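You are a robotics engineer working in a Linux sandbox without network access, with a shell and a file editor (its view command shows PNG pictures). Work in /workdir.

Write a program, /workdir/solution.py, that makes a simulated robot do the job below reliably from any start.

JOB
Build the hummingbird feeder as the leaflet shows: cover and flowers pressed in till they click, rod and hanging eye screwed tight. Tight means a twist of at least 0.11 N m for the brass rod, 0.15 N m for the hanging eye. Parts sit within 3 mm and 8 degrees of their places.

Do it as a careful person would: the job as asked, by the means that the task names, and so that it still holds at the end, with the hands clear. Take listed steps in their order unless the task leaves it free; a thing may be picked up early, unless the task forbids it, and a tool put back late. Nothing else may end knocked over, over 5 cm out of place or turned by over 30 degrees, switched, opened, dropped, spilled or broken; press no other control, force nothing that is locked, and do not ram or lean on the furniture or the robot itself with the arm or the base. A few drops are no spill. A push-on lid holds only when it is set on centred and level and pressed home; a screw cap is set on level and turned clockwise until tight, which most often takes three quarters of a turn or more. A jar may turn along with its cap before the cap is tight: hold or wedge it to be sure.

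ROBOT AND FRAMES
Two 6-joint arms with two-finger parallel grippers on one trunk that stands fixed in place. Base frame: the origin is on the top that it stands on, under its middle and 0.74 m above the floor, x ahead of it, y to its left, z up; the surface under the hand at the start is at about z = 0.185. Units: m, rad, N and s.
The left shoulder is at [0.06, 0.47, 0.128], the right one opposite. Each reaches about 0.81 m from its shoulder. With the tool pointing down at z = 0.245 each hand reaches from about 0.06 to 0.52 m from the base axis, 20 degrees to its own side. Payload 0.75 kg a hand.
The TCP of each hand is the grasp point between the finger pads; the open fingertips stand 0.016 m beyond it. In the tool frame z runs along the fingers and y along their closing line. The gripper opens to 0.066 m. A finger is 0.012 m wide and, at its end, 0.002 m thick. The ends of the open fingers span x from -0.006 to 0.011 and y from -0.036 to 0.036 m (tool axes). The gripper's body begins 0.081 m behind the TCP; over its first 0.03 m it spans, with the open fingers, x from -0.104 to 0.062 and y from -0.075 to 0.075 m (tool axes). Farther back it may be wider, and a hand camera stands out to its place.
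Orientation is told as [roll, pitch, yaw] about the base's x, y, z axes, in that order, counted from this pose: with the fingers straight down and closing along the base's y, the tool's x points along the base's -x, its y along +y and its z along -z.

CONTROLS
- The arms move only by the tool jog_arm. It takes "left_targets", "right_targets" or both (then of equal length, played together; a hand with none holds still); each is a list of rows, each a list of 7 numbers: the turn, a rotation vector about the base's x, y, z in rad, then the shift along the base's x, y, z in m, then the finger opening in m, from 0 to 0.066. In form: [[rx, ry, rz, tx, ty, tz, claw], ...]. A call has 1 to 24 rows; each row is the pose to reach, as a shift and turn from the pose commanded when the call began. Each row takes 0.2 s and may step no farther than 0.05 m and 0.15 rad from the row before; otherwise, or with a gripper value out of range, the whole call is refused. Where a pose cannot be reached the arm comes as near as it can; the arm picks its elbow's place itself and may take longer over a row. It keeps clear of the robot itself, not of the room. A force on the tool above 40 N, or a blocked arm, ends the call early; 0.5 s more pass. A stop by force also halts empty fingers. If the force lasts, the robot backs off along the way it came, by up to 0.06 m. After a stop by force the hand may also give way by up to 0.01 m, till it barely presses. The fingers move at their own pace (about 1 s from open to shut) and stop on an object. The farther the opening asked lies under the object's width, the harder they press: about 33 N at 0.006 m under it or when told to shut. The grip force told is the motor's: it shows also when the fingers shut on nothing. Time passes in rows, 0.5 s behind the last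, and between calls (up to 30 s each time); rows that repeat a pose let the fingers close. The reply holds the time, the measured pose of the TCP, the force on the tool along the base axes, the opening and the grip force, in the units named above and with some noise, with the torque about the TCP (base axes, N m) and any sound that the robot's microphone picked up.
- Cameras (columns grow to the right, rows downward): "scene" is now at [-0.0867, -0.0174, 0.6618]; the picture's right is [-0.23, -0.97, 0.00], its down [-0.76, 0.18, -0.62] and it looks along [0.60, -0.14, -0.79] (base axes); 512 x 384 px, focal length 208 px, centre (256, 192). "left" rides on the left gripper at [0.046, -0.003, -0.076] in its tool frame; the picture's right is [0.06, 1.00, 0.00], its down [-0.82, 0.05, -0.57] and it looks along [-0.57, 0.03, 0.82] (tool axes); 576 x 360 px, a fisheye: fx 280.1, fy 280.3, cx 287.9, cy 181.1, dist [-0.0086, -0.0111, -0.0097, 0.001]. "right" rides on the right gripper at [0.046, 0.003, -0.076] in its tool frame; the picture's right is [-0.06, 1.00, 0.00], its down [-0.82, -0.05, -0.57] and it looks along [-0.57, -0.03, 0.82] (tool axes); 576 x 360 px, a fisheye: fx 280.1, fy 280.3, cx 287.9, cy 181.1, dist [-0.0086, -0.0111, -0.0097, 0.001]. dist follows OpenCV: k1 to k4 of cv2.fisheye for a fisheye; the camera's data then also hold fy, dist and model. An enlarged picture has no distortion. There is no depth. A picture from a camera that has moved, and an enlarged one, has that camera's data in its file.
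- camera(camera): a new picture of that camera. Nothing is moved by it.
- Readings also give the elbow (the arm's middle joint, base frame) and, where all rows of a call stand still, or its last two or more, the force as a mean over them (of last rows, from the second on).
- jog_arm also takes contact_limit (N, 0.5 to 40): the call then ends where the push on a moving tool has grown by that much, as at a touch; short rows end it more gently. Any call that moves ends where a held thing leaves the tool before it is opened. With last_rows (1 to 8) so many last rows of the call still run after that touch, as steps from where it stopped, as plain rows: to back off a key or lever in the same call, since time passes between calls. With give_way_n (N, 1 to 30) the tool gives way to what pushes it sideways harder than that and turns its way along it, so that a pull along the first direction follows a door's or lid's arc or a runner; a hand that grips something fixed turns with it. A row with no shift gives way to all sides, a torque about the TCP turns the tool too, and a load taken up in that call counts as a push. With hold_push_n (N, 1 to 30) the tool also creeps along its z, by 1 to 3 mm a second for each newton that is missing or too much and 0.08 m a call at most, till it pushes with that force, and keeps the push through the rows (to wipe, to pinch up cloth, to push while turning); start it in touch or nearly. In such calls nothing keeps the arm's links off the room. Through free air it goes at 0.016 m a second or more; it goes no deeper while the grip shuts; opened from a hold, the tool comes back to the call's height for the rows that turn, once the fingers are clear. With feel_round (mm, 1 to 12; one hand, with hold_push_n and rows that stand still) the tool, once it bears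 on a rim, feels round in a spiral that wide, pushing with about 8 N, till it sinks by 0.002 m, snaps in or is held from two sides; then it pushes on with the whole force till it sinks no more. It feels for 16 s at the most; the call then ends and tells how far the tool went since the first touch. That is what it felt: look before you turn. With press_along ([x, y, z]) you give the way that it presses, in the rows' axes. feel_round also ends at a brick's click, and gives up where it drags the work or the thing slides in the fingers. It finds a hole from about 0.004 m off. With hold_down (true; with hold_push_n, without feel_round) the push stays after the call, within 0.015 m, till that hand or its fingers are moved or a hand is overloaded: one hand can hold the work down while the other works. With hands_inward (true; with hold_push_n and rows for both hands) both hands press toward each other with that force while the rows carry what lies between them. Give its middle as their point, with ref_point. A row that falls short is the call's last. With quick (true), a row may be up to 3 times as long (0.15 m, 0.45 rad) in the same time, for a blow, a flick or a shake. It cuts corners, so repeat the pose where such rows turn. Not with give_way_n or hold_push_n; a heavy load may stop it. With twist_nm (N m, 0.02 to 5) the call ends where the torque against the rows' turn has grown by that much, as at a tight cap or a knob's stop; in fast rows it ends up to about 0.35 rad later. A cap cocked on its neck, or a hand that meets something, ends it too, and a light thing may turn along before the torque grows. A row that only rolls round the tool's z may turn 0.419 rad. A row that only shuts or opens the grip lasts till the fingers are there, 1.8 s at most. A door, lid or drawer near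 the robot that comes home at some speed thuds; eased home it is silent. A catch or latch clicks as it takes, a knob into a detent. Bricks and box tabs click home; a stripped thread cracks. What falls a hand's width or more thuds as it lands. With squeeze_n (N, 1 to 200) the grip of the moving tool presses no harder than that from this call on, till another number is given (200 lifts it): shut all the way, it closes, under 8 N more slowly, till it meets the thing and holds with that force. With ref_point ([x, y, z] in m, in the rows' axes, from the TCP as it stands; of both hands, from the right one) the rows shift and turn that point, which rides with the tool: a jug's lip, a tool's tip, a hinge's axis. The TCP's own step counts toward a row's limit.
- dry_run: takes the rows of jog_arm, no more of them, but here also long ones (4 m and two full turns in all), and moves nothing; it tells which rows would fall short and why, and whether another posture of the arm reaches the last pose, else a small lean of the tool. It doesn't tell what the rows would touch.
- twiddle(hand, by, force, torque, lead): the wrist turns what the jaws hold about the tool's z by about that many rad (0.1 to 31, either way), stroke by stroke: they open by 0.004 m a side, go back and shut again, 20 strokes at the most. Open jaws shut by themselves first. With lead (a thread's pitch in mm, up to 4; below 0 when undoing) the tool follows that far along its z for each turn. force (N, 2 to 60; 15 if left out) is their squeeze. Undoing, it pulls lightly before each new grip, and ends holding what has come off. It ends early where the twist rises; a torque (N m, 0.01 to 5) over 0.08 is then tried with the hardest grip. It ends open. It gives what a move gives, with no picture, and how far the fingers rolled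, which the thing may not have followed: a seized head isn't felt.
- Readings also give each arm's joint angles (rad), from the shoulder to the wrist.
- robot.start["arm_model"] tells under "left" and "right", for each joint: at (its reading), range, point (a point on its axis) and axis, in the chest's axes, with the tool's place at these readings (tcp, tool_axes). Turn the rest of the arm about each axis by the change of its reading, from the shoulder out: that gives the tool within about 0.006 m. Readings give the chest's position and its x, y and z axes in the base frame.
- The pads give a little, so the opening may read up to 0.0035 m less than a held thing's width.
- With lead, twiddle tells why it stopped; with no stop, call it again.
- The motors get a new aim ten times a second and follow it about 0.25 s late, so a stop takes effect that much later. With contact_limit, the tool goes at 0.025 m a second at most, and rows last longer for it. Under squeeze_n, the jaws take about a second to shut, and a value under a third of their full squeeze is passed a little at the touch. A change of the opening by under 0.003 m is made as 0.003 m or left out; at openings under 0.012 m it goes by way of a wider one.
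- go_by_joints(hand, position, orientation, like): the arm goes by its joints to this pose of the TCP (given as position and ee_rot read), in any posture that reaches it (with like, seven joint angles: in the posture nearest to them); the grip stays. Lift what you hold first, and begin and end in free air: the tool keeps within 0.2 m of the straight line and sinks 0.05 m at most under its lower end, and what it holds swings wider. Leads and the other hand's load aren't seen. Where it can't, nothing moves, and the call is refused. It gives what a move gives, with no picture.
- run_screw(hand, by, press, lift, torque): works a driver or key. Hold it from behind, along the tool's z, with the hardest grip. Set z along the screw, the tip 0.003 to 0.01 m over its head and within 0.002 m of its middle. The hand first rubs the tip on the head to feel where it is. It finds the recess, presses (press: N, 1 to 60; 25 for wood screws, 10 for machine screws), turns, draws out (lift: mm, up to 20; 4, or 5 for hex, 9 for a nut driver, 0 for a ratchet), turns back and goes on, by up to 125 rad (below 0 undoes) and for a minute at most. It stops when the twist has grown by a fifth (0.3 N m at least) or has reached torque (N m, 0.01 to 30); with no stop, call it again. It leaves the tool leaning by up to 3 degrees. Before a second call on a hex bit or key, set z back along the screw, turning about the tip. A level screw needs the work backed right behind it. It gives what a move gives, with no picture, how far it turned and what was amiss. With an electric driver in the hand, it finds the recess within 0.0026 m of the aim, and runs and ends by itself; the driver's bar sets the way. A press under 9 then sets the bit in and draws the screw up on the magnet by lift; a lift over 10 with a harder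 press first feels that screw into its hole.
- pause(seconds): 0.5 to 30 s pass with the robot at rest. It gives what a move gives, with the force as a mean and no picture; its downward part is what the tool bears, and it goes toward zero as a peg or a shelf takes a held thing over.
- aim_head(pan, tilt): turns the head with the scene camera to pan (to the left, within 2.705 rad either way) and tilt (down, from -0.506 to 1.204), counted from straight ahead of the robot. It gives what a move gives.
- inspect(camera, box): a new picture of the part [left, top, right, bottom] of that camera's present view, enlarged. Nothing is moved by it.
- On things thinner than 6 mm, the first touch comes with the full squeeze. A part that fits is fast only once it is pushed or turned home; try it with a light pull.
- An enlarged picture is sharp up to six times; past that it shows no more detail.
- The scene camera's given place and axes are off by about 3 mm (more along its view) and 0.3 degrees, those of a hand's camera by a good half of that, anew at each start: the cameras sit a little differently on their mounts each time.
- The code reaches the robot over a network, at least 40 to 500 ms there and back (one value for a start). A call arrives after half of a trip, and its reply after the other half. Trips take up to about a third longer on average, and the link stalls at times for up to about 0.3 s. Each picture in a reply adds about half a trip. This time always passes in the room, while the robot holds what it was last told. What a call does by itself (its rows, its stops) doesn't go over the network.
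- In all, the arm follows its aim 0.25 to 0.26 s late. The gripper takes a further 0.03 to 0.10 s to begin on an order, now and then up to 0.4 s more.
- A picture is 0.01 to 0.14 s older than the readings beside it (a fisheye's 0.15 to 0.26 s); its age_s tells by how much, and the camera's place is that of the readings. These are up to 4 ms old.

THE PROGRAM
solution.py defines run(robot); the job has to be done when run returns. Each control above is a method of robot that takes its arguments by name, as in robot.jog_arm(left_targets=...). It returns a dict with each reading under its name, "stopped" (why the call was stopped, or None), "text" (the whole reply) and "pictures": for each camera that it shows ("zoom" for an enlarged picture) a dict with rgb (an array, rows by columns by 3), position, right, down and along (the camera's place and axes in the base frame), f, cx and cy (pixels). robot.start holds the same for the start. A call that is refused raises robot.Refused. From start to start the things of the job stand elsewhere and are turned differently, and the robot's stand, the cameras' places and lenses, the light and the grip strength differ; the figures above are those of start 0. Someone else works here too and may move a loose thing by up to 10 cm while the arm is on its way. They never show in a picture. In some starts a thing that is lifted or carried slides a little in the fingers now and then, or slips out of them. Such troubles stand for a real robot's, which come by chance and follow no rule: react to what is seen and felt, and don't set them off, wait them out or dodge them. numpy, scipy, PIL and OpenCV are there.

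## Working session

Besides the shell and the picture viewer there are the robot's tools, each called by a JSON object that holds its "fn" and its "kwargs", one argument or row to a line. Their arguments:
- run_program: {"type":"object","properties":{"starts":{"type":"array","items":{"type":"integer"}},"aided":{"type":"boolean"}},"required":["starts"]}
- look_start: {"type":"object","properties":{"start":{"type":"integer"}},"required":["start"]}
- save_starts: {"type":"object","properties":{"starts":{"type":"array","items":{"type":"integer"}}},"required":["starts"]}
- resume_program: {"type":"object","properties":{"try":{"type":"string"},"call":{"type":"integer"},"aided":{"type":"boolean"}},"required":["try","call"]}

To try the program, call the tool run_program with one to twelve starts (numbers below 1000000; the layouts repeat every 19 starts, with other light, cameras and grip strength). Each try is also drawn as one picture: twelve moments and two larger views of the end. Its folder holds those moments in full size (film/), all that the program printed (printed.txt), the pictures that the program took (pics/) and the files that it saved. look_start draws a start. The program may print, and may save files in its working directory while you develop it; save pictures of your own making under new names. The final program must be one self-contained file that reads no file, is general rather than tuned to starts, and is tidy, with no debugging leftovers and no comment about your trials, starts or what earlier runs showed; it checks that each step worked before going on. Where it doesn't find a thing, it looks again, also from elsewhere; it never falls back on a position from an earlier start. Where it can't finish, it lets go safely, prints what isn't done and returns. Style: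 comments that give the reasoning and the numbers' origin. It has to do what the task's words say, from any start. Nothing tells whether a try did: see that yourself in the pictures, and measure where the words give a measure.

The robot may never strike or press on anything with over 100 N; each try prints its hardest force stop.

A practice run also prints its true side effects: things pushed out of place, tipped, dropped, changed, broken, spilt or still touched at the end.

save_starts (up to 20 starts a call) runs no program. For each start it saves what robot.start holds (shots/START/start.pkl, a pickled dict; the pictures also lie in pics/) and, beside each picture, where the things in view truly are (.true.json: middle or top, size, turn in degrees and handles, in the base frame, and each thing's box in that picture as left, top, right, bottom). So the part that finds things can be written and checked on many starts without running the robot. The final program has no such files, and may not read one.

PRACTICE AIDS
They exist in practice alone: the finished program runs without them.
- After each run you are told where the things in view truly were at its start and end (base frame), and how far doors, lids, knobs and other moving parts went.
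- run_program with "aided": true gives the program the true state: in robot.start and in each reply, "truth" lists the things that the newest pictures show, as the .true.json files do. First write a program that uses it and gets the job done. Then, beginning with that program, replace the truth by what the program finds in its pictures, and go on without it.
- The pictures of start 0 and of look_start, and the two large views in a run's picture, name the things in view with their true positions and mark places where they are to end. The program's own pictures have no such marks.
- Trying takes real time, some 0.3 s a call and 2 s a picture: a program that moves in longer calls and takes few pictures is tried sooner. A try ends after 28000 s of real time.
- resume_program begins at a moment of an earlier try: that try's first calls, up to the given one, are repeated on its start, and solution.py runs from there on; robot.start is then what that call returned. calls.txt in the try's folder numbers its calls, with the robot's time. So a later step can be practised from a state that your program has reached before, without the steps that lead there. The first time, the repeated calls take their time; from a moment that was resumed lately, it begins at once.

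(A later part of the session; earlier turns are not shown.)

```bash
cd /workdir; cat src/b_vision.py
```

```text
# ----------------------------------------------------------------------------------------------
# The parts, as edges to look for and as solids that hide edges. A part's origin is the middle
# of its foot, its z runs up its axis.
# ----------------------------------------------------------------------------------------------


def circle(radius, z, x=0.0, y=0.0, middle=0.0, span=2 * np.pi, count=None):
    """Points of a level circle or arc, each with its tangent."""
    count = count or int(min(90, 10 + 1.6 * radius) * span / (2 * np.pi)) + 1
    a = middle + span * ((np.arange(count) + 0.5) / count - 0.5)
    return np.c_[x + radius * np.cos(a), y + radius * np.sin(a), z + 0 * a, -np.sin(a), np.cos(a), 0 * a]


def line(start, end, count):
    start, end = np.array(start, float), np.array(end, float)
    return np.c_[np.linspace(start, end, count), np.tile(unit(end - start), (count, 1))]


def around(radius, count):
    return [(radius * np.cos(a), radius * np.sin(a)) for a in 2 * np.pi * np.arange(count) / count]


def wire(middle, radius):
    """Points of a round wire's skin, 15 degrees apart round its middle line, each with its normal."""
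    first = unit(np.cross(middle[:, 3:], (0.3, 0.5, 0.8)))
    normals = np.vstack([x * first + y * np.cross(middle[:, 3:], first) for x, y in around(1, 24)])
    return np.c_[np.tile(middle[:, :3], (24, 1)) + radius * normals, normals]


class Shape:
    """What shows: creases, which are fixed edges, sides, which are upright cylinders (radius,
    bottom, top, x, y), and wires. What hides: tubes (inner, outer, bottom, top, x, y) and balls
    (middles, radius). spin is the turn after which the part looks the same, 0 for a round one."""

    def __init__(self, name, colour, creases, sides=(), wires=(), tubes=(), balls=None, spin=0.0):
        self.name, self.colour, self.balls, self.spin = name, colour, balls, spin
        self.creases, self.skin = np.vstack(creases), np.vstack([np.zeros((0, 6)), *wires])
        self.sides = [(*side, 0.0, 0.0)[:5] for side in sides]
        self.tubes = [(*tube, 0.0, 0.0)[:6] for tube in tubes]
        self.points = points = self.edges(np.array([1e3, 0, 1e3]))[:, :3]
        self.height = points[:, 2].max()
        self.radius = np.linalg.norm(points[:, :2], axis=1).max()
        self.middle = np.array([0, 0, self.height / 2])
        self.hull = np.array([(x, y, z) for x, y in around(1.04 * self.radius, 12) for z in (0, self.height)])
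        self.size = np.linalg.norm(points - self.middle, axis=1).max()

    def edges(self, eye):
        """The creases and the outlines as they show from the eye, in the part's frame."""
        found = [self.creases]
        for radius, bottom, top, x, y in self.sides:
            toward = np.arctan2(eye[1] - y, eye[0] - x)
            half = np.arccos(min(1.0, radius / (np.hypot(eye[0] - x, eye[1] - y) + 1e-9)))
            for a in (toward - half, toward + half):
                foot = (x + radius * np.cos(a), y + radius * np.sin(a))
                found.append(line((*foot, bottom + 0.7), (*foot, top - 0.7), int(3 + (top - bottom) / 3)))
        rays = unit(self.skin[:, :3] - eye)
        grazed = abs((rays * self.skin[:, 3:]).sum(1)) < 0.11
        return np.vstack(found + [np.c_[self.skin[grazed, :3], np.cross(rays[grazed], self.skin[grazed, 3:])]])

    def hides(self, points, eye):
        """Which points have one of the solids, shrunk by 0.3 mm, between them and the eye."""
        way, hidden = eye - points, np.zeros(len(points), bool)
        flat = (way[:, :2] ** 2).sum(1) + 1e-9
        rise = np.where(abs(way[:, 2]) < 1e-6, 1e-6, way[:, 2])
        for inner, outer, bottom, top, x, y in self.tubes:
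            start = points[:, :2] - (x, y)
            nearest = -(start * way[:, :2]).sum(1) / flat
            miss = (start ** 2).sum(1) / flat - nearest ** 2
            within = np.sqrt(np.maximum((outer - 0.3) ** 2 / flat - miss, 0))
            bore = np.sqrt(np.maximum((inner + 0.3) ** 2 / flat - miss, 0)) * (inner > 0)
            a, b = (bottom + 0.3 - points[:, 2]) / rise, (top - 0.3 - points[:, 2]) / rise
            enter = np.maximum(np.maximum(np.minimum(a, b), nearest - within), 0)
            leave = np.minimum(np.minimum(np.maximum(a, b), nearest + within), 1)
            hidden |= (leave > enter) & ~((enter > nearest - bore) & (leave < nearest + bore))
        if self.balls:
            middles, radius = self.balls
            to = middles - points[:, None]
            ahead = (to * unit(way)[:, None]).sum(2).clip(0)
            hidden |= ((to ** 2).sum(2) - ahead ** 2).min(1, initial=1e3) < (radius - 0.3) ** 2
        return hidden


class Group:
    """Parts that are fast to one another, seen as one shape in the frame of the first."""

    def __init__(self, members):
        self.members, first = members, members[0][0]
        self.name, self.colour, self.spin = first.name, None, first.spin
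        self.radius, self.middle, self.size = first.radius, first.middle, first.size

    def edges(self, eye):
        found = [(local, shape.edges(carry(inverse(local), eye))) for shape, local in self.members]
        return np.vstack([np.c_[carry(local, edges[:, :3]), edges[:, 3:] @ local[:3, :3].T] for local, edges in found])

    def hides(self, points, eye):
        return np.any([shape.hides(carry(inverse(local), points), carry(inverse(local), eye))
                       for shape, local in self.members], axis=0)


class Block:
    """A convex body, such as a piece of a gripper."""

    def __init__(self, corners, margin=0.0):
        hull = ConvexHull(corners)
        self.corners = corners[hull.vertices]
        self.faces = np.unique(hull.equations.round(6), axis=0) - [0, 0, 0, margin]

    def gap(self, points):
        """The distance to the nearest point; beside an edge it is reckoned a little short."""
        return (points @ self.faces[:, :3].T + self.faces[:, 3]).max(1).min(initial=1e3)

    def hides(self, points, eye):
        start = points @ self.faces[:, :3].T + self.faces[:, 3]
        slope = (eye - points) @ self.faces[:, :3].T
        share = -start / np.where(abs(slope) < 1e-9, 1e-9, slope)
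        return np.where(slope < 0, share, 0).max(1).clip(0) < np.where(slope >= 0, share, 1).min(1).clip(None, 1)


def gripper_blocks(width, margin=0.0):
    """Both fingers, each widening from 12 x 2 mm at its end to 55 x 19 mm, and the body."""
    sections = (16, (-4, 8), (0, 2)), (-45, (-22, 33), (2, 21)), (-75, (-22, 28), (2, 21))
    fingers = [[(x, side * (width / 2 + y), z) for z, xs, ys in sections for x in xs for y in ys] for side in (1, -1)]
    body = list(itertools.product((-104, 62), (-75, 75), (-81, -180)))
    return [Block(np.array(corners, float), margin) for corners in (*fingers, body)]


# The sizes are measured in enlarged pictures from the hand cameras.
PORTS = around(48, 3)
BASIN = Shape("basin", None,
              [circle(68.6, 36.6), circle(66.4, 36.6), circle(76, 4.8), circle(76, 6.7), circle(70, 6.7),
               circle(8, 4.6), circle(2.1, 65), circle(3, 58.2)],
              sides=[(8, 6, 55), (3, 58, 64), (70, 8, 34)], tubes=[(70, 76, 4.8, 6.7), (0, 3, 58, 64.3)])
RING = Shape("perch ring", "red", [circle(radius, z) for radius in (71.2, 75) for z in (0, 13.3)],
             wires=[wire(circle(96.1, 25.5), 2.95)] + [wire(line((*a, 11), (*b, 22), 8), 2.5)
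                                                      for a, b in zip(around(78, 4), around(92, 4))],
             tubes=[(71.2, 75, 0, 13.3), (94, 98.2, 23.5, 27.5)], spin=np.pi / 2)
COVER = Shape("cover", "red",
              [circle(74, 0), circle(74, 12), circle(17, 12), circle(17, 30), circle(8.6, 30)]
              + [circle(radius, 14, *port) for port in PORTS for radius in (11, 6.1)],
              sides=[(17, 12, 30), (74, 0, 12)], tubes=[(8.6, 74, 0, 12), (8.6, 17, 11, 30)], spin=2 * np.pi / 3)
FLOWER = Shape("flower", "yellow",
               [circle(1.6, 19.7), circle(3.5, 0)]
               + [circle(radius, z, x, y, np.arctan2(y, x), 2.2)
                  for radius, out, z in ((6.3, 7.7, 13.2), (6.5, 8, 22), (5.45, 6.5, 23)) for x, y in around(out, 6)],
               sides=[(4.5, 1, 10)] + [(6.4, 15, 21, *petal) for petal in around(7.9, 6)],
               tubes=[(8, 12.5, 18, 22), (0, 9, 13, 19.8), (0, 4.5, 1, 14)]
               + [(0, 6.55, 13, 19.8, *petal) for petal in around(7.7, 6)], spin=np.pi / 3)
ROD = Shape("brass rod", "brass",
            [circle(10.7, 0), circle(9.4, 19), circle(4, 19), circle(9, 66.5), circle(9, 69.7), circle(3, 69.7),
             circle(3, 94), circle(2, 103)],
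            sides=[(10.8, 0, 18), (4, 19, 66.5), (3, 69.7, 94)],
            tubes=[(0, 10.7, 0, 18), (0, 4, 0, 67), (0, 9, 66.5, 69.7), (0, 3, 0, 102)])
MOAT = Shape("moat cup", "red", [circle(24, 0), circle(24, 23), circle(21.1, 23), circle(7, 26), circle(3.55, 26)],
             sides=[(24, 0, 23), (7, 5, 26)], tubes=[(21.1, 24, 0, 23), (3.55, 24, 0, 3), (3.55, 7, 0, 26)])
LOOP = circle(12.8, 0, count=64)[:, [0, 2, 1, 3, 5, 4]] + [0, 0, 30.1, 0, 0, 0]
EYE = Shape("hanging eye", "brass", [circle(10.7, 0, count=40), circle(10.7, 14.6), circle(9.2, 16, count=40)],
            sides=[(10.8, 0, 15)], wires=[wire(LOOP[::2], 2.15)], tubes=[(0, 10.7, 0, 14.6), (0, 9.2, 0, 16)],
            balls=(LOOP[:, :3], 2.15), spin=np.pi)


# ----------------------------------------------------------------------------------------------
# Seeing: a part's pose is the one at which its edges lie on the picture's edges.
# ----------------------------------------------------------------------------------------------


def colour_mask(rgb, colour):
    """By ratios, and loosely, as the colour cast varies: wood may pass for yellow."""
    red, green, blue = cv2.GaussianBlur(rgb.astype(np.float32), (0, 0), 0.8).transpose(2, 0, 1) + 1
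    is_red = (green < 0.62 * red) & (green - blue < 0.4 * (red - green)) & (red > 40)
    is_yellow = (blue < 0.66 * green) & (green - blue > 0.5 * (red - green)) & (red > 50)
    # Brass mirrors the red parts beside it.
    return {"red": is_red, "yellow": is_yellow, "brass": is_yellow | (blue < 0.55 * red) & (red > 30)}[colour]


class Picture:
    """An enlarged picture, which has no distortion."""

    def __init__(self, data, arm, screens):
        self.rgb, self.arm, self.screens = np.asarray(data["rgb"]), arm, screens
        self.focal, self.centre = data["f"], np.array([data["cx"], data["cy"]]) - 0.5
        self.smooth = cv2.GaussianBlur(self.rgb.astype(np.float32), (0, 0), 0.8)
        self.given = camera_pose(data)
        self.fields = {}
        if arm:
            self.joints = arm.backward(self.given @ inverse(arm.mount))

    @property
    def tool(self):
        return self.arm.forward(self.joints + self.arm.offset)

    @property
    def pose(self):
        return self.tool @ self.arm.mount if self.arm else self.given

    def doubt(self, place, across):
        """How far a resting part may seem off its place: across, in height (mm), in lean (rad)."""
        lean = 0.005
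        if self.arm:
            rates = self.arm.rates(self.joints)[3:5]
            lean += np.sqrt(np.trace(rates @ np.linalg.solve(self.arm.certainty, rates.T)))
        return across, 3 + 100 * lean, lean + 0.15 * (lean_of(place) > 0.1)

    def pixels(self, points):
        """Where points of the camera's frame show."""
        return self.focal * points[..., :2] / np.maximum(points[..., 2:], 1.0) + self.centre

    def holds(self, pixels):
        return np.all((pixels > 3) & (pixels < np.array(self.rgb.shape[1::-1]) - 4), axis=-1)

    def outline(self, shape, local, screens):
        """The unhidden edge points of a part at a pose in the camera's frame: the points in
        that frame, their pixels and the normals there."""
        eye = inverse(local)[:3, 3]
        edges = shape.edges(eye)
        edges = edges[~shape.hides(edges[:, :3], eye)]
        points = carry(local, edges[:, :3])
        seen = np.ones(len(points), bool)
        for screen, into in screens:
            seen &= ~screen.hides(carry(into, points), into[:3, 3])
        points, tangents = points[seen], edges[seen, 3:] @ local[:3, :3].T
        pixels = self.pixels(points)
        along = unit(self.pixels(points + 0.05 * tangents) - pixels)
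        return points, pixels, np.c_[-along[:, 1], along[:, 0]]

    def field(self, colour, blur):
        """The edges' directions as doubled angles, of length 1 where the edge is clear. Clutter
        cancels out in them. Only edges beside the colour count."""
        key = colour, round(blur, 1)
        if key not in self.fields:
            dx, dy = (cv2.Sobel(self.smooth, -1, *order) / 8 for order in ((1, 0), (0, 1)))
            xx, yy, xy = (cv2.GaussianBlur(v.sum(2), (0, 0), 1.0) for v in (dx * dx, dy * dy, dx * dy))
            field = np.dstack([xx - yy, 2 * xy]) / (xx + yy + 12)[..., None]
            if colour:
                field *= cv2.dilate(colour_mask(self.rgb, colour).astype(np.uint8), np.ones((7, 7)))[..., None]
            self.fields[key] = cv2.GaussianBlur(field, (0, 0), blur)
        return self.fields[key]

    def edge_offsets(self, pixels, normals, reach):
        """How far along each normal the edge lies, or nan. From afar it isn't clear which edge
        is the right one, so all pull alike."""
        steps = np.arange(-reach - 1, reach + 1.01, 0.5)
        profile = 0
        for aside in (-1.5, 0, 1.5):
            at = (pixels + aside * normals[:, ::-1] * (-1, 1))[:, None] + normals[:, None] * steps[:, None]
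            profile += cv2.remap(self.smooth, at.astype(np.float32), None, cv2.INTER_LINEAR,
                                 borderMode=cv2.BORDER_REPLICATE) / 3
        slope = np.linalg.norm(profile[:, 2:] - profile[:, :-2], axis=2)
        before, here, after, steps = slope[:, :-2], slope[:, 1:-1], slope[:, 2:], steps[2:-2]
        merit = ((here >= after) & (here > before) & (here > 2.5)) * np.sqrt(here.clip(0, 15))
        merit = merit * np.exp(-2 * (steps / (reach + 1)) ** 2)
        if reach > 3:
            return np.where(merit.any(1), merit @ steps / (merit.sum(1) + 1e-9), np.nan)
        best = np.arange(len(pixels)), merit.argmax(1)
        nudge = 0.25 * (before - after)[best] / np.minimum((before - 2 * here + after)[best], -1e-6)
        return np.where(merit[best] > 0, steps[best[1]] + nudge, np.nan)


class Sight:
    """A part as one picture shows it. match is the share of its unhidden edge that was found."""

    def __init__(self, shape, picture, local, spread, match, shown):
        self.shape, self.picture, self.local = shape, picture, local
        self.spread, self.match, self.shown = spread, match, shown

    @property
    def pose(self):
        return self.picture.pose @ self.local


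def screens_in(picture, others):
    """What may hide a part, each with the step from the camera's frame into its own."""
    camera = picture.pose
    return picture.screens + [(shape, inverse(place) @ camera) for shape, place in others]


def fit(shape, picture, guess, doubt, others=(), start=None, widest=12):
    """Gauss-Newton steps from a guess, with edges sought ever nearer, down to 2 pixels.
    doubt holds how far the guess may be off: across, in height (mm) and in lean (rad)."""
    camera, screens = picture.pose, screens_in(picture, others)
    weights = 1 / np.array([doubt[0], doubt[0], doubt[1], doubt[2], doubt[2], doubt[2]]) ** 2
    prior = np.diag(weights)
    prior[3:, 3:] += np.outer(guess[:3, 2], guess[:3, 2]) * (10 - weights[5])
    now, normal = guess if start is None else start, prior
    for reach in np.r_[np.geomspace(widest, 2, widest + 2), 2]:
        points, pixels, normals = picture.outline(shape, inverse(camera) @ now, screens)
        inside = picture.holds(pixels)
        if inside.sum() < 12:
            return Sight(shape, picture, inverse(camera) @ now, np.linalg.inv(prior), 0.0, 0.0)
        points, pixels, normals = points[inside], pixels[inside], normals[inside]
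        offsets = picture.edge_offsets(pixels, normals, round(reach))
        found, offsets = ~np.isnan(offsets), np.nan_to_num(offsets)
        rates = np.c_[picture.focal * normals, -((pixels - picture.centre) * normals).sum(1)] / points[:, 2:]
        rates = rates @ camera[:3, :3].T
        rates = np.c_[rates, np.cross(carry(camera, points) - now[:3, 3], rates)]
        trust = found / (1 + (offsets / (0.3 * reach)) ** 2) ** 2 / (0.3 * reach) ** 2
        normal = prior + rates.T @ (trust[:, None] * rates)
        step = np.linalg.solve(normal, rates.T @ (trust * offsets) + prior @ np.concatenate(difference(now, guess)))
        now = pose(now[:3, 3] + step[:3], turn(step[3:]) @ now[:3, :3])
    # An edge counts as found within a pixel, or within the 0.15 mm to which the sizes are known.
    good = found & (abs(offsets) < max(1.0, 0.15 * picture.focal / points[:, 2].mean()))
    field = picture.field(shape.colour, 0.5)[tuple(np.round(pixels[:, ::-1]).astype(int).T)]
    good &= (field * doubled(normals)).sum(1) > 0.1
    whole = len(picture.outline(shape, inverse(camera) @ now, [])[0])
    return Sight(shape, picture, inverse(camera) @ now, np.linalg.inv(normal), good.mean(), len(good) / whole)


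def doubled(normals):
    return np.c_[normals[:, 0] ** 2 - normals[:, 1] ** 2, 2 * normals[:, 0] * normals[:, 1]]


def spins(shape, guess):
    """The guess, spun about its axis in steps that move the part's rim by about 4 mm."""
    count = int(np.clip(shape.spin * shape.radius / 4, 1, 20))
    return [guess @ pose(axes=turn(UP * a)) for a in shape.spin * (np.arange(count) - count // 2) / count]


def hunt(shape, picture, guesses, reach, others=(), keep=3):
    """Slides each guess over a level square of that reach, and gives the poses whose edges
    agree best with the picture's."""
    camera, screens, ranked = picture.pose, screens_in(picture, others), []
    scale = picture.focal / max(carry(inverse(camera), guesses[0][:3, 3])[2], 30)
    step = max(reach / 14, 2 / scale)
    field = picture.field(shape.colour, max(1.0, 0.6 * step * scale))
    ticks = step * np.arange(-round(reach / step), round(reach / step) + 1)
    shifts = np.array([(x, y, 0) for x in ticks for y in ticks])
    for guess in guesses:
        points, _, normals = picture.outline(shape, inverse(camera) @ guess, screens)
        if len(points) < 12:
            continue
        pixels = picture.pixels(points + (shifts @ camera[:3, :3])[:, None])
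        met = cv2.remap(field, pixels.astype(np.float32), None, cv2.INTER_LINEAR)
        scores = (met * doubled(normals)).sum((1, 2)) / (len(points) + 30)
        grid = scores.reshape(len(ticks), -1).astype(np.float32)
        peaks = np.flatnonzero(grid >= cv2.dilate(grid, np.ones((3, 3))))
        ranked += [(scores[i], shifted(guess, shifts[i])) for i in peaks[np.argsort(-scores[peaks])[:keep]]]
    return sorted(ranked, key=lambda entry: -entry[0])[:keep]


def locate(shape, picture, guess, reach, doubt, others=(), any_spin=True):
    """The best sight of a part within reach of the guess."""
    starts = [place for _, place in hunt(shape, picture, [guess], reach, others, keep=2)]
    if any_spin and shape.spin:
        starts = [found for place in starts for _, found in hunt(shape, picture, spins(shape, place), 3, others, keep=1)]
    # Glints on brass can lead a fit away from a start that is good already, hence the narrow ones.
    best, guess = max(((fit(shape, picture, place, doubt, others, widest=widest), place)
                       for place in [guess] + starts for widest in (12, 4)), key=lambda pair: pair[0].match)
    # A fit can catch on a neighbouring edge. Other leans and distances may free it.
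    for axis, sign in itertools.product((2, 0, 1), (1, -1)):
        if 0.35 < best.match < 0.85 and doubt[2] > 0.012:
            middle = carry(best.pose, shape.middle)
            start = (turned(best.pose, sign * doubt[2] * np.eye(3)[axis], middle) if axis < 2
                     else shifted(best.pose, sign * 0.7 * doubt[1] * unit(middle - picture.pose[:3, 3])))
            best = max(best, fit(shape, picture, guess, doubt, others, start, 7), key=lambda sight: sight.match)
    return best


def scan(shape, picture, middle, reach, guesses, others, keep):
    """Seeks a part all over a square of the table, lying as one of the guesses at the origin."""
    ticks = 80 * np.arange(-(reach // 80), reach // 80 + 1)
    into, ranked = inverse(picture.pose), []
    for x, y in itertools.product(middle[0] + ticks, middle[1] + ticks):
        if np.all(abs(picture.pixels(carry(into, (x, y, 0))) / picture.rgb.shape[1::-1] - 0.5) < 0.6):
            ranked += hunt(shape, picture, [shifted(guess, (x, y, 0)) for guess in guesses], 42, keep=2)
    sights = []
    for _, place in sorted(ranked, key=lambda entry: -entry[0]):
        if len(sights) < keep and all(norm(place[:2, 3] - s.pose[:2, 3]) > 15 for s in sights):
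            sights.append(locate(shape, picture, place, 4, picture.doubt(place, 5), others))
    return sorted(sights, key=lambda s: -s.match)
```

```bash
cd /workdir; cat src/c_arm.py
```

```text
# ----------------------------------------------------------------------------------------------
# The arms. Joints here: waist, upper arm's elevation, elbow's bend, forearm roll, wrist pitch,
# wrist roll.
# ----------------------------------------------------------------------------------------------

OPEN = 66.0
WRIST_TO_TOOL = np.array([[0.0, 0, 1], [0, 1, 0], [-1, 0, 0]])
# A joint rests SAG short of its command under the arm's weight, and friction lets it stop up to
# SLACK to either side of that (rad): the middle and half the gap of where it stops coming from
# above and from below. The shoulder's hold for the wrist 500 mm out.
SAG = np.array([0.0, 25.0, -5.5, 0.0, 0.0, 0.0]) * 1e-3
SLACK = np.array([2.5, 21.0, 8.0, 1.5, 2.8, 3.0]) * 1e-3
# N m a radian, from the torque readings while the tool is pressed on the table.
STIFFNESS = np.array([150.0, 300, 450, 63, 200, 30])
# The ranges of arm_model in these joints. The elbow stays bent and the wrist unstraightened,
# as the arm loses a freedom there.
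LOWEST = np.array([-3.0, 0.17, 0.2, -2.9, 0.15, -3.0])
HIGHEST = np.array([3.0, 3.1, 2.85, 2.9, 2.17, 3.0])
# Kept free in plans, for the joints' offsets (up to 6 degrees) and for later corrections.
SPARE = np.array([0.1, 0.08, 0.28, 0.2, 0.12, 0.15])


class Arm:
    """One arm. Poses given to it and told by it are true ones, as far as it is calibrated."""

    def __init__(self, robot, side):
        self.robot, self.side = robot, side
        start = robot.start
        model = start["arm_model"][side]
        points = 1000 * np.array(model["point"] + [model["tcp"]])
        self.shoulder = points[1] + 1000 * np.array(start["chest position"])
        self.links = [norm(points[b] - points[a]) for a, b in ((1, 3), (3, 5), (5, 7))]
        self.offset, self.bias = np.zeros(6), np.zeros(6)
        self.opening, self.in_step = OPEN, False
        self.held, self.grip, self.source, self.clicked = None, None, None, False
        self.take(start)
        self.command = self.joints
        self.mount = inverse(self.forward(self.joints)) @ camera_pose(start["pictures"][side])
        # The joints' zeros may each be some degrees off, but in such a way that the TCP is
        # only some millimetres off.
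        rates = self.rates(np.array([0.0, 1.1, 1.3, 0.0, 1.3, 0.0]))[:3]
        self.certainty = np.diag(1 / (np.array([1.5, 1.5, 2, 3, 3, 3]) * DEG) ** 2) + rates.T @ rates / 4.0 ** 2

    def forward(self, joints):
        waist, upper, bend = joints[:3]
        angles = np.array([upper, upper - bend])
        out, up = self.links[:2] @ np.cos(angles), self.links[:2] @ np.sin(angles)
        axes = (Rotation.from_euler("ZY", [waist, bend - upper])
                * Rotation.from_euler("XYX", joints[3:])).as_matrix() @ WRIST_TO_TOOL
        return pose(self.shoulder + [out * np.cos(waist), out * np.sin(waist), up] + self.links[2] * axes[:, 2], axes)

    def backward(self, tool):
        first, second, hand = self.links
        wrist = tool[:3, 3] - hand * tool[:3, 2] - self.shoulder
        waist = np.arctan2(wrist[1], wrist[0])
        bend = np.arccos(np.clip((wrist @ wrist - first ** 2 - second ** 2) / (2 * first * second), -1, 1))
        upper = (np.arctan2(wrist[2], norm(wrist[:2]))
                 + np.arctan2(second * np.sin(bend), first + second * np.cos(bend)))
        m = Rotation.from_euler("ZY", [waist, bend - upper]).as_matrix().T @ tool[:3, :3] @ WRIST_TO_TOOL.T
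        return np.array([waist, upper, bend, np.arctan2(m[1, 0], -m[2, 0]),
                         np.arccos(np.clip(m[0, 0], -1, 1)), np.arctan2(m[0, 1], m[0, 2])])

    def rates(self, joints):
        """The tool's shift and turn for each radian of each joint."""
        here = self.forward(joints)
        return np.array([np.concatenate(difference(here, self.forward(joints + step)))
                         for step in 1e-6 * np.eye(6)]).T * 1e6

    def reaches(self, tool, spare=1.0):
        joints = self.backward(tool) - self.offset
        return bool(np.all(joints > LOWEST + spare * SPARE) and np.all(joints < HIGHEST - spare * SPARE))

    def strain(self, tool):
        """A cost for a stretched elbow and a rolled wrist, which make small moves inexact."""
        joints = self.backward(tool)
        return 2 * max(0, 0.8 - joints[2]) ** 2 + 0.3 * joints[3] ** 2 + 0.08 * joints[5] ** 2

    def within_reach(self, tool):
        """The pose, drawn toward the shoulder as far as needed."""
        for _ in range(60):
            if self.backward(tool)[2] > LOWEST[2] + 0.1:
                break
            tool = shifted(tool, 5 * unit((self.shoulder - tool[:3, 3]) * (1, 1, 0)))
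        return tool

    def heading_to(self, place):
        return np.arctan2(place[1] - self.shoulder[1], place[0] - self.shoulder[0])

    def distance_to(self, place):
        return norm(place[:2] - self.shoulder[:2])

    @property
    def tool(self):
        return self.forward(self.joints + self.offset)

    def command_for(self, joints, way=0):
        """The command under which joints that turn this way stop at these readings. The
        shoulder's sag and friction grow with the weight that it bears, and so with the reach."""
        reach = self.links[0] * np.cos(joints[1]) + self.links[1] * np.cos(joints[1] - joints[2])
        return joints + self.bias + (SAG + way * SLACK) * (1, max(reach, 200) / 500, 1, 1, 1, 1)

    def take(self, reply):
        """Takes over the readings of a reply."""
        axes = Rotation.from_euler("xyz", reply[self.side + "_ee_rot"]).as_matrix() @ FINGERS_DOWN
        self.joints = self.backward(pose(1000 * np.array(reply[self.side + "_position"]), axes))
        self.width = 1000 * reply[self.side + "_gripper_width"]
        self.force = np.array(reply[self.side + "_contact_force"])
        self.torque = np.array(reply[self.side + "_ft_torque"])
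        self.clicked |= "snap" in reply["text"]
        self.reply = reply

    def calibrate(self, picture, sight, height=None):
        """Learns the joints' offsets from a level part: it seems to lean as the camera does."""
        rates = self.rates(picture.joints + self.offset)
        rows, errors = list(rates[3:5]), list(turn_between(sight.pose[:3, 2], UP)[:2])
        noise = np.zeros((3, 3))
        noise[:2, :2] = 9 * sight.spread[3:5, 3:5] + np.eye(2) * (0.2 * DEG) ** 2
        noise[2, 2] = 9 * sight.spread[2, 2] + 2.0 ** 2
        if height is not None:
            lever = sight.pose[:3, 3] - picture.tool[:3, 3]
            rows.append(rates[2] + np.cross(rates[3:].T, lever)[:, 2])
            errors.append(height - sight.pose[2, 3])
        rows, errors = np.array(rows), np.array(errors)
        noise = noise[:len(rows), :len(rows)]
        # The offsets drift a little with posture and load, so old sights fade.
        spread = np.linalg.inv(self.certainty) + np.eye(6) * (0.02 * DEG) ** 2
        if errors @ np.linalg.solve(rows @ spread @ rows.T + noise, errors) > 25:
            return
        self.certainty = np.linalg.inv(spread) + rows.T @ np.linalg.solve(noise, rows)
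        self.offset = self.offset + np.linalg.solve(self.certainty, rows.T @ np.linalg.solve(noise, errors))

    def jump(self, goal):
        """Rows count from the last command, which no reading tells, and which a stop of either
        arm shifts. This move gives it outright. If it is refused, rows still do, only less exactly."""
        joints = self.backward(goal) - self.offset
        command = self.command_for(joints, np.sign(np.round(joints - self.joints, 2)))
        sent = self.forward(command)
        angles = Rotation.from_matrix(sent[:3, :3] @ FINGERS_DOWN).as_euler("xyz")
        try:
            self.take(self.robot.go_by_joints(hand=self.side, position=(sent[:3, 3] / 1000).tolist(),
                                              orientation=angles.tolist(),
                                              like=list(self.reply[self.side + "_joint angles"])))
            self.command, self.in_step = command, True
        except self.robot.Refused:
            self.move(goal)

    def send(self, commands, rest=0, **options):
        """Plays joint commands, and then so many rows at rest. Gives why it was stopped, if it was."""
        path = [self.command]
        for a, b in zip([self.command, *commands], commands):
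            # A row may step 50 mm and 0.15 rad, or 0.419 rad if it only rolls.
            most = 0.135 if any((b - a)[:5]) else 0.4
            steps = [self.rates(joints) @ (b - a) for joints in (a, b)]
            count = max(max(norm(step[:3]) / 45, norm(step[3:]) / most) for step in steps)
            path += list(np.linspace(a, b, int(count) + 2)[1:])
        path += path[-1:] * rest
        for first in range(0, len(path) - 1, 24):
            piece, rows = path[first:first + 25], []
            for joints in piece[1:]:
                shift, vector = difference(self.forward(piece[0]), self.forward(joints))
                rows.append([float(v) for v in (*vector, *shift / 1000, self.opening / 1000)])
            self.take(self.robot.jog_arm(**{self.side + "_targets": rows}, **options))
            self.command = piece[-1]
            if self.reply["stopped"]:
                self.command, self.in_step = self.joints, False
                break
        return self.reply["stopped"]

    def follow(self, route, touching=False):
        """Runs through joint readings. A joint that is to turn gets its slack added at once, so
        that all set off together. One that isn't rests in the middle of it, where it stays put."""
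        ways = np.diff([self.joints, *route], axis=0)
        ways = np.sign(ways) * (abs(ways) > 2e-4)
        if self.send([self.command_for(joints, way) for joints, way in zip(route, ways)], 1):
            raise Trouble(f"the {self.side} arm was stopped: {self.reply['stopped']}")
        miss = (route[-1] - self.joints) * abs(ways[-1]) * (not touching)
        if self.in_step:
            # Each call lands some mrad off by chance, so only a share of the miss is believed.
            self.bias = self.bias + 0.2 * np.clip(miss, -0.01, 0.01)
        else:
            self.command = self.command - miss

    def line(self, start, goal, speed):
        """The joint readings, row by row, of a straight line at the speed in mm a second."""
        shift, vector = difference(start, goal)
        count = int(np.ceil(max(norm(shift) / (0.2 * speed), norm(vector) / 0.12) - 1e-3))
        return [self.backward(between(start, goal, (i + 1) / count)) - self.offset for i in range(count)]

    def swing(self, start, goal, speed):
        """The same for a move in which all joints turn evenly."""
        count = max(len(self.line(start, goal, speed)), 1)
        return list(np.linspace(self.backward(start), self.backward(goal), count + 1)[1:] - self.offset)

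    def move(self, goal, speed=120.0, touching=False):
        self.follow(self.line(self.tool, goal, speed) or [self.joints], touching)

    def steer(self, point, target):
        """The turns of shoulder, forearm and wrist that take a point of the tool to the target.
        The shoulder gives the height, the other two the place; they have the least slack."""
        step, free = np.zeros(6), [1, 3, 4]
        for _ in range(2):
            joints = self.joints + self.offset + step
            tool, rates = self.forward(joints), self.rates(joints)[:, free]
            rates = rates[:3] + np.cross(rates[3:].T, tool[:3, :3] @ point).T
            step[free] += np.linalg.lstsq(rates, target - carry(tool, point), rcond=0.02)[0]
        return step

    def aim(self, point, target, within):
        """Trims the wrist till the shoulder alone would take the point to the target."""
        for _ in range(5):
            step = self.steer(point, target) * (0, 0, 0, 1, 1, 0)
            step *= np.linalg.norm(self.rates(self.joints)[:2] * step, axis=0) > within
            if not any(step):
                break
            self.follow([self.joints + step])

    def dip(self, by, touching=True):
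        """Sinks by the shoulder alone. If that is held up, no other joint runs on sideways."""
        step = np.array([0, -by / self.rates(self.joints)[2, 1], 0, 0, 0, 0])
        self.follow([self.joints + step * share for share in np.linspace(0, 1, int(abs(by) / 5) + 2)[1:]], touching)

    def settle(self, goal, within=0.6):
        """Corrects by the readings till the TCP is at the goal."""
        for _ in range(2):
            shift, vector = difference(self.tool, goal)
            if norm(shift[:2]) > 4 or norm(vector) > 1.5 * DEG:
                self.move(goal, 40)
        for _ in range(2):
            self.aim(np.zeros(3), goal[:3, 3], within)
            if abs(self.tool[2, 3] - goal[2, 3]) > 2.5 * within:
                self.dip(self.tool[2, 3] - goal[2, 3], touching=False)

    def bearing(self, force):
        """How far the soft joints' commands must lie ahead to bear straight down with a force."""
        return -force * self.rates(self.joints)[2] / 1000 / STIFFNESS

    def bear(self, force):
        """The reading holds the joints' friction too, which fades over some seconds of pressing."""
        for _ in range(5):
            if self.force[2] > force - 3:
                break
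            self.send([self.command + self.bearing(min(force - self.force[2], 9))], 1)

    def press(self, most, step=4.0):
        """Presses harder and harder, till something clicks or the force is reached."""
        for _ in range(int(1.6 * most / step)):
            if self.clicked or self.force[2] > most or self.send([self.command + self.bearing(step)], 2):
                break

    def roll(self, to, step=0.39, sink=0.0, **options):
        """Turns the wrist alone, by steps of so many rad a row, sinking that many mm a turn."""
        by = to - self.command[5]
        change = np.linalg.solve(self.rates(self.joints), [0, 0, -sink * by / (2 * np.pi), 0, 0, 0])
        change[5] = by
        self.send(list(self.command + np.outer(np.linspace(0, 1, int(abs(by) / step) + 2)[1:], change)), 1, **options)

    def twist(self, point, by, force):
        """Turns clockwise about the vertical through a point of the tool, bearing down."""
        route = [self.backward(turned(self.tool, -UP * a, carry(self.tool, point))) - self.offset
                 for a in np.linspace(0, by, 7)[1:]]
        self.follow([joints + self.bearing(force) for joints in route], touching=True)

    def relax(self, opening=None):
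        """Takes back whatever the command lies beyond a touch. Fingers that open meanwhile neither
        slide down what they held nor lift it."""
        self.opening = min(opening or self.opening, OPEN)
        self.send(list(np.linspace(self.command, self.command_for(self.joints), 4)[1:]), 3 if opening else 1)

    def shut(self):
        self.opening = 0.0
        self.send([self.command], 2)
```

```bash
cd /workdir; cat src/d_bench.py
```

```text
# ----------------------------------------------------------------------------------------------
# The bench: what lies where, how to look at it, and how to move and grip among it.
# ----------------------------------------------------------------------------------------------

# For each part: the width that the fingers shut on, and how high above its foot their ends are.
# The rod's 12 mm keep its top 6 mm short of the gripper's body.
HOLDS = {BASIN: (16, 39), RING: (6, 16), COVER: (34, 16.5), FLOWER: (27, 13), ROD: (22, 12), MOAT: (48, 9), EYE: (22, 7)}
# How far a part leans when it has fallen over, from the two rims that it then rests on, and how
# high its foot is then.
FALLEN = {FLOWER: [(53 * DEG, 3)], ROD: [(91.5 * DEG, 11)], EYE: [(90 * DEG, 11)], MOAT: [(90 * DEG, 24)]}
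# Parts match by 0.65 to 0.95. The best of a whole table's other things gets to 0.58; by chance at
# one given place, to 0.35.
SURE, LIKELY = 0.62, 0.5
# How a held part may have swung, in degrees about the tool's axes: most parts about the line
# between the pads, the ring about its wire, or round the fingers as they shut on its curve.
SWINGS = [(0, y, 0) for y in (0, 8, -8, 16, -16, 26, -26, 38, -38)]
RING_SWINGS = [(x, 0, z) for x in (0, 5, -5, 10, -10, 16, -16) for z in (0, 6, -6)]
TRAY = 5.0  # The trays' floors lie this far above the table.


class Part:
    """A part stands by itself, or rides on a base and is then placed in that one's frame."""

    def __init__(self, shape, place):
        self.shape, self.base, self.local, self.fast = shape, None, place, False

    @property
    def pose(self):
        return self.base.pose @ self.local if self.base else self.local

    @pose.setter
    def pose(self, place):
        self.local = inverse(self.base.pose) @ place if self.base else place

    @property
    def place(self):
        return self.pose[:3, 3]

    @property
    def middle(self):
        return carry(self.pose, self.shape.middle)

    def ride(self, base, seat, fast=False):
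        """Puts the part on its seat in the base's frame, with the spin that it has."""
        self.local = pose(seat, upright(inverse(base.pose) @ self.pose)[:3, :3])
        self.base, self.fast = base, fast


def backed(tool, by):
    return shifted(tool, -by * tool[:3, 2])


def spun(a, angle):
    return a @ pose(axes=turn(UP * angle))


def heading_of(a):
    return np.arctan2(a[1, 0], a[0, 0])


def at_rest(a):
    """A part that stands is level, whatever the camera's small errors make of it."""
    return upright(a) if lean_of(a) < 12 * DEG else a


def holds(shape):
    """Ways to hold a part: a cost, and the tool's pose in the part's frame."""
    for tilt, degrees in itertools.product(np.arange(0, 61, 7.5) * DEG, range(0, 360, 15)):
        # The pads touch 4 mm from their ends, which is 12 mm beyond the TCP. A tilted finger
        # has a corner lower than that, so it grips higher.
        height, a = HOLDS[shape][1] + 4 + 4 * np.sin(tilt), degrees * DEG
        if shape is RING and degrees % 90 == 45 and tilt < 0.3:
            for side in (1, -1):
                yield tilt, backed(pose((96.1 * np.cos(a), 96.1 * np.sin(a), height), tool_axes(a + side * np.pi / 2, tilt)), 12)
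        elif shape is not RING and not (shape is EYE and degrees % 180):
            # Between its petals a flower has two of them on each finger, and can't rock.
            yield tilt + 0.5 * (shape is FLOWER and degrees % 60 != 0), backed(pose((0, 0, height), tool_axes(a, tilt)), 12)


def lying(shape):
    """The poses of a part that has fallen over at the origin."""
    return [pose((0, 0, TRAY + height), Rotation.from_euler("ZY", [heading, lean]).as_matrix())
            for lean, height in FALLEN.get(shape, ()) for heading in np.linspace(0, 2 * np.pi, int(shape.size) // 2 + 8, False)]


class Bench:
    def __init__(self, robot):
        self.robot = robot
        self.arms = Arm(robot, "left"), Arm(robot, "right")
        self.head = robot.start["pictures"]["scene"]
        self.parts = [Part(shape, pose((0, 0, -1e3))) for shape in (BASIN, RING, COVER, *[FLOWER] * 3, ROD, MOAT, EYE)]
        self.missing = list(self.parts)
        self.middle, self.near_edge, self.attempt = None, -1e3, 0
        # The head's pole stands on the origin, on a foot of 55 mm radius.
        top = camera_pose(self.head)[:3, 3]
        self.pole = np.vstack([circle(55, 40)[::4, :3]] + [circle(30, 0)[::5, :3] + top * z / top[2] for z in range(50, 400, 25)])

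    def part(self, shape):
        return next(part for part in self.parts if part.shape is shape)

    def other(self, arm):
        return self.arms[arm is self.arms[0]]

    @property
    def known(self):
        return [part for part in self.parts if part not in self.missing and part.base not in self.missing]

    # ---- Looking ----

    def zoom(self, arm, point, radius):
        """An enlarged picture round a point, by an arm's camera or, with None, by the head's."""
        data = self.robot.start["pictures"][arm.side] if arm else self.head
        local = carry(inverse(arm.tool @ arm.mount if arm else camera_pose(data)), point)
        # Under 60 mm of radius, a millimetre would be more pixels than a fit can bridge.
        angle, wide = np.arccos(local[2] / norm(local)), np.arctan(max(radius, 60) / norm(local))
        # A fisheye's pixels go with the angle off its axis, a plain camera's with the tangent.
        off, half = (angle, wide) if arm else (np.tan(min(angle, 1.3)), wide / np.cos(min(angle, 1.0)) ** 1.5)
        size = np.array(np.shape(data["rgb"])[1::-1])
        side = int(np.clip(2 * data["f"] * half, 96, size.min()))
        corner = np.clip([data["cx"], data["cy"]] + data["f"] * off * unit(local[:2]) - side / 2, 0, size - side)
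        box = [int(v) + extra for extra in (0, side) for v in corner]
        data = self.robot.inspect(camera=arm.side if arm else "scene", box=box)["pictures"]["zoom"]
        picture = Picture(data, arm, [])
        if arm:
            arm.joints = picture.joints
            picture.screens = [(block, arm.mount) for block in gripper_blocks(arm.width, 1.5)[:2]]
        else:
            picture.screens = [(block, inverse(hand.tool) @ picture.pose)
                               for hand in self.arms for block in gripper_blocks(hand.width, 5)]
        return picture

    def whole(self, part):
        """The shape of a part with all that is fast to it."""
        members = [(other.shape, other.local) for other in self.parts if other.base is part and other.fast]
        return Group([(part.shape, np.eye(4))] + members) if members else part.shape

    def sight_of(self, part, picture, reach, doubt, any_spin=False, steady=False):
        """The sight of a part near where it is thought to be."""
        others = [(other.shape, other.pose) for other in self.known if other is not part
                  and not (other.base is part and other.fast) and norm(other.place - part.place) < 200]
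        sight = locate(self.whole(part), picture, part.pose, reach, doubt, others, any_spin)
        if steady:
            # Where few edges show, a free fit wanders. Only a clearly better one proves a move.
            unmoved = fit(sight.shape, picture, part.pose, (0.003, 0.003, 1e-4), others)
            sight = unmoved if unmoved.match > sight.match - 0.06 else sight
        return sight

    def expect(self, part, sight):
        if sight.match < LIKELY:
            raise Trouble(f"the {part.shape.name} isn't where it should be", part)
        return sight

    def measure(self, part, *where, **how):
        return self.expect(part, self.sight_of(part, *where, **how))

    def look(self, arm, part, reach, any_spin=False):
        """Measures a part that is at rest, with a hand's camera."""
        picture = self.zoom(arm, part.middle, 1.1 * part.shape.size + reach)
        sight = self.measure(part, picture, reach, picture.doubt(part.pose, reach), any_spin)
        if part.shape.radius > 50:
            arm.calibrate(picture, sight)
        part.pose = at_rest(sight.pose)
        return sight

    def aim_head(self, point):
        way = point - camera_pose(self.head)[:3, 3]
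        self.robot.aim_head(pan=0.0, tilt=float(min(np.arctan2(-way[2], way[0]), 1.2)))
        self.head = self.robot.camera(camera="scene")["pictures"]["scene"]

    def find_middle(self):
        """The red parts show even in the wide picture, and tell how far ahead the work lies."""
        self.aim_head(np.array([350.0, 0, 0]))
        camera = camera_pose(self.head)
        rows, columns = np.nonzero(colour_mask(np.asarray(self.head["rgb"]), "red"))
        rays = np.c_[columns - self.head["cx"], rows - self.head["cy"], np.full(len(rows), self.head["f"])] @ camera[:3, :3].T
        rays = rays[rays[:, 2] < -1]
        spots = camera[:3, 3] + rays * ((15 - camera[2, 3]) / rays[:, 2:])
        spots = spots[(abs(spots[:, 0] - 300) < 450) & (abs(spots[:, 1]) < 550)]
        if not len(spots):
            raise Trouble("no red part is in view")
        self.middle = np.array([np.median(spots[:, 0]) + 70, 0, 0])
        self.aim_head(self.middle)

    def search(self, views, fallen=False):
        """Seeks the missing parts in these pictures, each given with the square that it covers."""
        for part in sorted(self.missing, key=lambda part: -part.shape.size):
            alike = [other for other in self.missing if other.shape is part.shape]
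            if alike[:1] != [part]:
                continue
            shape, others = self.whole(part), [(other.shape, other.pose) for other in self.known]
            foot = part.place[2] if any(other.base is part for other in self.parts) else TRAY
            guesses = lying(part.shape) if fallen else [pose((0, 0, foot))]
            if shape is EYE and not fallen:
                guesses = spins(EYE, guesses[0])[::2]
            sights = [sight for picture, middle, reach in views if guesses
                      for sight in scan(shape, picture, middle, reach, guesses, others, len(alike) + 1)]
            for sight in sorted(sights, key=lambda s: -s.match * s.shown ** 0.2):
                if (alike and sight.match > SURE and sight.shown > 0.5
                        and all(norm(other.place - sight.pose[:3, 3]) > 24 for other in self.known)):
                    alike[-1].pose = at_rest(sight.pose)
                    self.missing.remove(alike.pop())

    def search_by_head(self):
        if self.missing:
            spots = [self.middle + (0, y, 0) for y in (-270, 0, 270)]
            self.search([(self.zoom(None, spot, 210), spot, 250) for spot in spots])

    def search_by_hands(self):
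        """Small parts, and fallen ones, show better from near by. Each hand sweeps its own side."""
        for arm, side in zip(self.arms, (1, -1)):
            if self.missing and not arm.held:
                self.park(self.other(arm))
                middle = self.middle + (0, 220 * side, 0)
                self.face(arm, middle + (20, 0, 0), 320)
                views = []
                for x, y in itertools.product((90, -90), (0, -160, 160)):
                    if self.missing:
                        views.append((self.zoom(arm, middle + (x, y, 0), 135), middle + (x, y, 0), 80))
                        self.search(views[-1:])
                self.search(views, fallen=True)
        if self.missing:
            raise Trouble("can't find the " + ", ".join(part.shape.name for part in self.missing))

    # ---- Moving ----

    def clearance(self, arm, tools, width, gripped=None):
        """The least gap, over these poses, between all things and the gripper with its load. With
        a gripped part, the gripper alone counts, and that part doesn't."""
        part = gripped or arm.held
        load = [other for other in self.parts if part and part in (other, other.base)]
        blocks = gripper_blocks(width)
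        if not gripped:
            blocks += [Block(carry(arm.grip @ inverse(part.pose) @ other.pose, other.shape.hull)) for other in load]
        corners = np.vstack([block.corners for block in blocks])
        points = np.vstack([self.pole] + [carry(other.pose, other.shape.points) for other in self.known
                                          if other is not gripped and (gripped or other not in load)])
        # A part that is missing may stand anywhere.
        floor = TRAY + max((other.shape.height for other in self.missing), default=0)
        head, least = camera_pose(self.head)[:3, 3], 1e3
        for tool in tools:
            local = carry(inverse(tool), points)
            x, _, z = carry(tool, corners).T
            # The leaflet stands under the head's line of sight to the near edge of the parts.
            leaflet = x - self.near_edge - (head[0] - self.near_edge) * z / head[2]
            least = min(least, z.min() - floor, leaflet[z < 290].min(initial=1e3), *(block.gap(local) for block in blocks))
        return least

    def travel(self, arm, goal, speed=170.0):
        """Goes up, across and down, no higher than it takes to pass 15 mm clear of everything."""
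        start = arm.tool
        for height in min(start[2, 3], goal[2, 3]) + np.arange(0, 330, 15):
            ends = [arm.within_reach(shifted(end, UP * max(0, height - end[2, 3]))) for end in (start, goal)]
            across = np.linspace(*(arm.backward(end) for end in ends), 16)
            if self.clearance(arm, map(arm.forward, across), arm.width) > 15:
                break
        else:
            raise Trouble(f"the {arm.side} arm has no free way")
        arm.follow(arm.line(start, ends[0], speed) + arm.swing(*ends, speed) + arm.line(ends[1], goal, speed))
        arm.jump(goal)

    def park(self, arm):
        """Out of the head's view and of the other arm's way."""
        place = arm.shoulder * (1, 0.96, 0) + (270, 0, 260)
        if norm(arm.tool[:3, 3] - place) > 40:
            self.travel(arm, pose(place, tool_axes(arm.heading_to(place), 0.2)), 220)

    def face(self, arm, point, distance):
        """Takes a hand's camera to where it has a point in the open space before the fingers.
        Each new attempt at a step looks from another side."""
        sides = np.roll((0, 0.5, -0.5, 1.0, -1.0), -self.attempt)
        for further, aside, tilt in itertools.product((0, 40, 80, 140), sides, (0, 0.2, 0.4, 0.6, 0.8, 1.0)):
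            axes = tool_axes(arm.heading_to(point) + aside, tilt)
            # 30 degrees off the tool's z, the point is about in the middle of the picture.
            tool = pose(point - axes @ (arm.mount[:3, 3] + (distance + further) * np.array([-0.5, 0, 0.866])), axes)
            if arm.reaches(tool) and self.clearance(arm, [tool], OPEN) > 22:
                arm.opening = OPEN
                return self.travel(arm, tool)
        raise Trouble(f"the {arm.side} hand can't get near enough to look")

    def view(self, arm, part):
        if part in self.missing:
            raise Trouble(f"the {part.shape.name} hasn't been found")
        self.park(self.other(arm))
        self.face(arm, part.middle, max(140, 2.7 * part.shape.size))
        self.look(arm, part, 25, any_spin=True)

    # ---- Gripping ----

    def crowding(self, arm, part, tool):
        """A cost for fingers that come near other things, shut on the part or opened from it."""
        width = HOLDS[part.shape][0]
        gap = min(self.clearance(arm, [tool, backed(tool, 20)], min(opening, OPEN), part) for opening in (width, width + 16))
        return 0.1 * max(0, 6 - gap) if gap > 1.5 else np.inf

    def placing(self, arm, part, seat, hold, rise):
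        """The best spin of a seat for this hold, and its cost. It must be reached from above too."""
        options, best = [], (np.inf, None)
        for angle in np.arange(0, 360, 10) * DEG:
            tool = spun(seat, angle) @ hold
            if arm.reaches(tool) and arm.reaches(shifted(tool, UP * rise), 0.5):
                # With one of the cover's ports toward the arm, the boss hides neither of the others.
                ports = 1 + np.cos(3 * (heading_of(spun(seat, angle)) - arm.heading_to(seat[:3, 3])))
                options.append((arm.strain(tool) + 0.5 * ports * (part.shape is COVER), angle))
        for cost, angle in sorted(options):
            if cost < best[0]:
                best = min(best, (cost + self.crowding(arm, part, spun(seat, angle) @ hold), angle), key=lambda b: b[0])
        return best

    def plan_hold(self, arm, part, seat, rise):
        """The easiest hold with which the part can be both taken and put on its seat."""
        options = [(cost + arm.strain(part.pose @ hold), hold) for cost, hold in holds(part.shape) if arm.reaches(part.pose @ hold)]
        best = np.inf, None
        for cost, hold in sorted(options, key=lambda option: option[0]):
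            if cost < best[0]:
                cost += self.crowding(arm, part, part.pose @ hold)
            if cost < best[0]:
                best = min(best, (cost + self.placing(arm, part, seat, hold, rise)[0], hold), key=lambda b: b[0])
        if best[1] is None:
            raise Trouble(f"the {arm.side} hand has no way to hold the {part.shape.name}")
        return best[1]

    def grasp(self, arm, part, hold):
        width = HOLDS[part.shape][0]
        self.travel(arm, shifted(part.pose @ hold, UP * 30))
        self.look(arm, part, 8)
        arm.opening = min(width + 16, OPEN)
        arm.move(shifted(part.pose @ hold, UP * 24), 30)
        arm.move(shifted(part.pose @ hold, UP), 40)
        arm.settle(part.pose @ hold)
        arm.grip, arm.source = inverse(arm.tool) @ part.pose, part.pose
        arm.shut()
        if abs(arm.width - width) > 4.5:
            raise Trouble(f"the fingers didn't shut on the {part.shape.name}", part)
        arm.held = part

    def lift(self, arm, by=30):
        arm.move(arm.within_reach(shifted(arm.tool, UP * by)), 50)
        self.check_grip(arm)

    def check_grip(self, arm, picture=None):
        """Measures how the part sits in the fingers now. It may have swung about the pads."""
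        part = arm.held
        picture = picture or self.zoom(arm, carry(arm.tool @ arm.grip, part.shape.middle), 1.2 * part.shape.size + 12)
        best = None
        for swing in RING_SWINGS if part.shape is RING else SWINGS:
            part.pose = picture.tool @ turned(arm.grip, np.array(swing) * DEG, 12 * UP)
            sight = self.sight_of(part, picture, 8, (4, 4, 0.08), steady=not any(swing))
            best = sight if not best or sight.match > max(best.match + 0.03, SURE + 0.03) else best
            if best.match > 0.72:
                break
        part.pose = best.pose
        self.expect(part, best)
        arm.grip = arm.mount @ best.local

    def release(self, arm):
        arm.held.pose, arm.held = at_rest(arm.tool @ arm.grip), None
        arm.relax(arm.width + 16)
```

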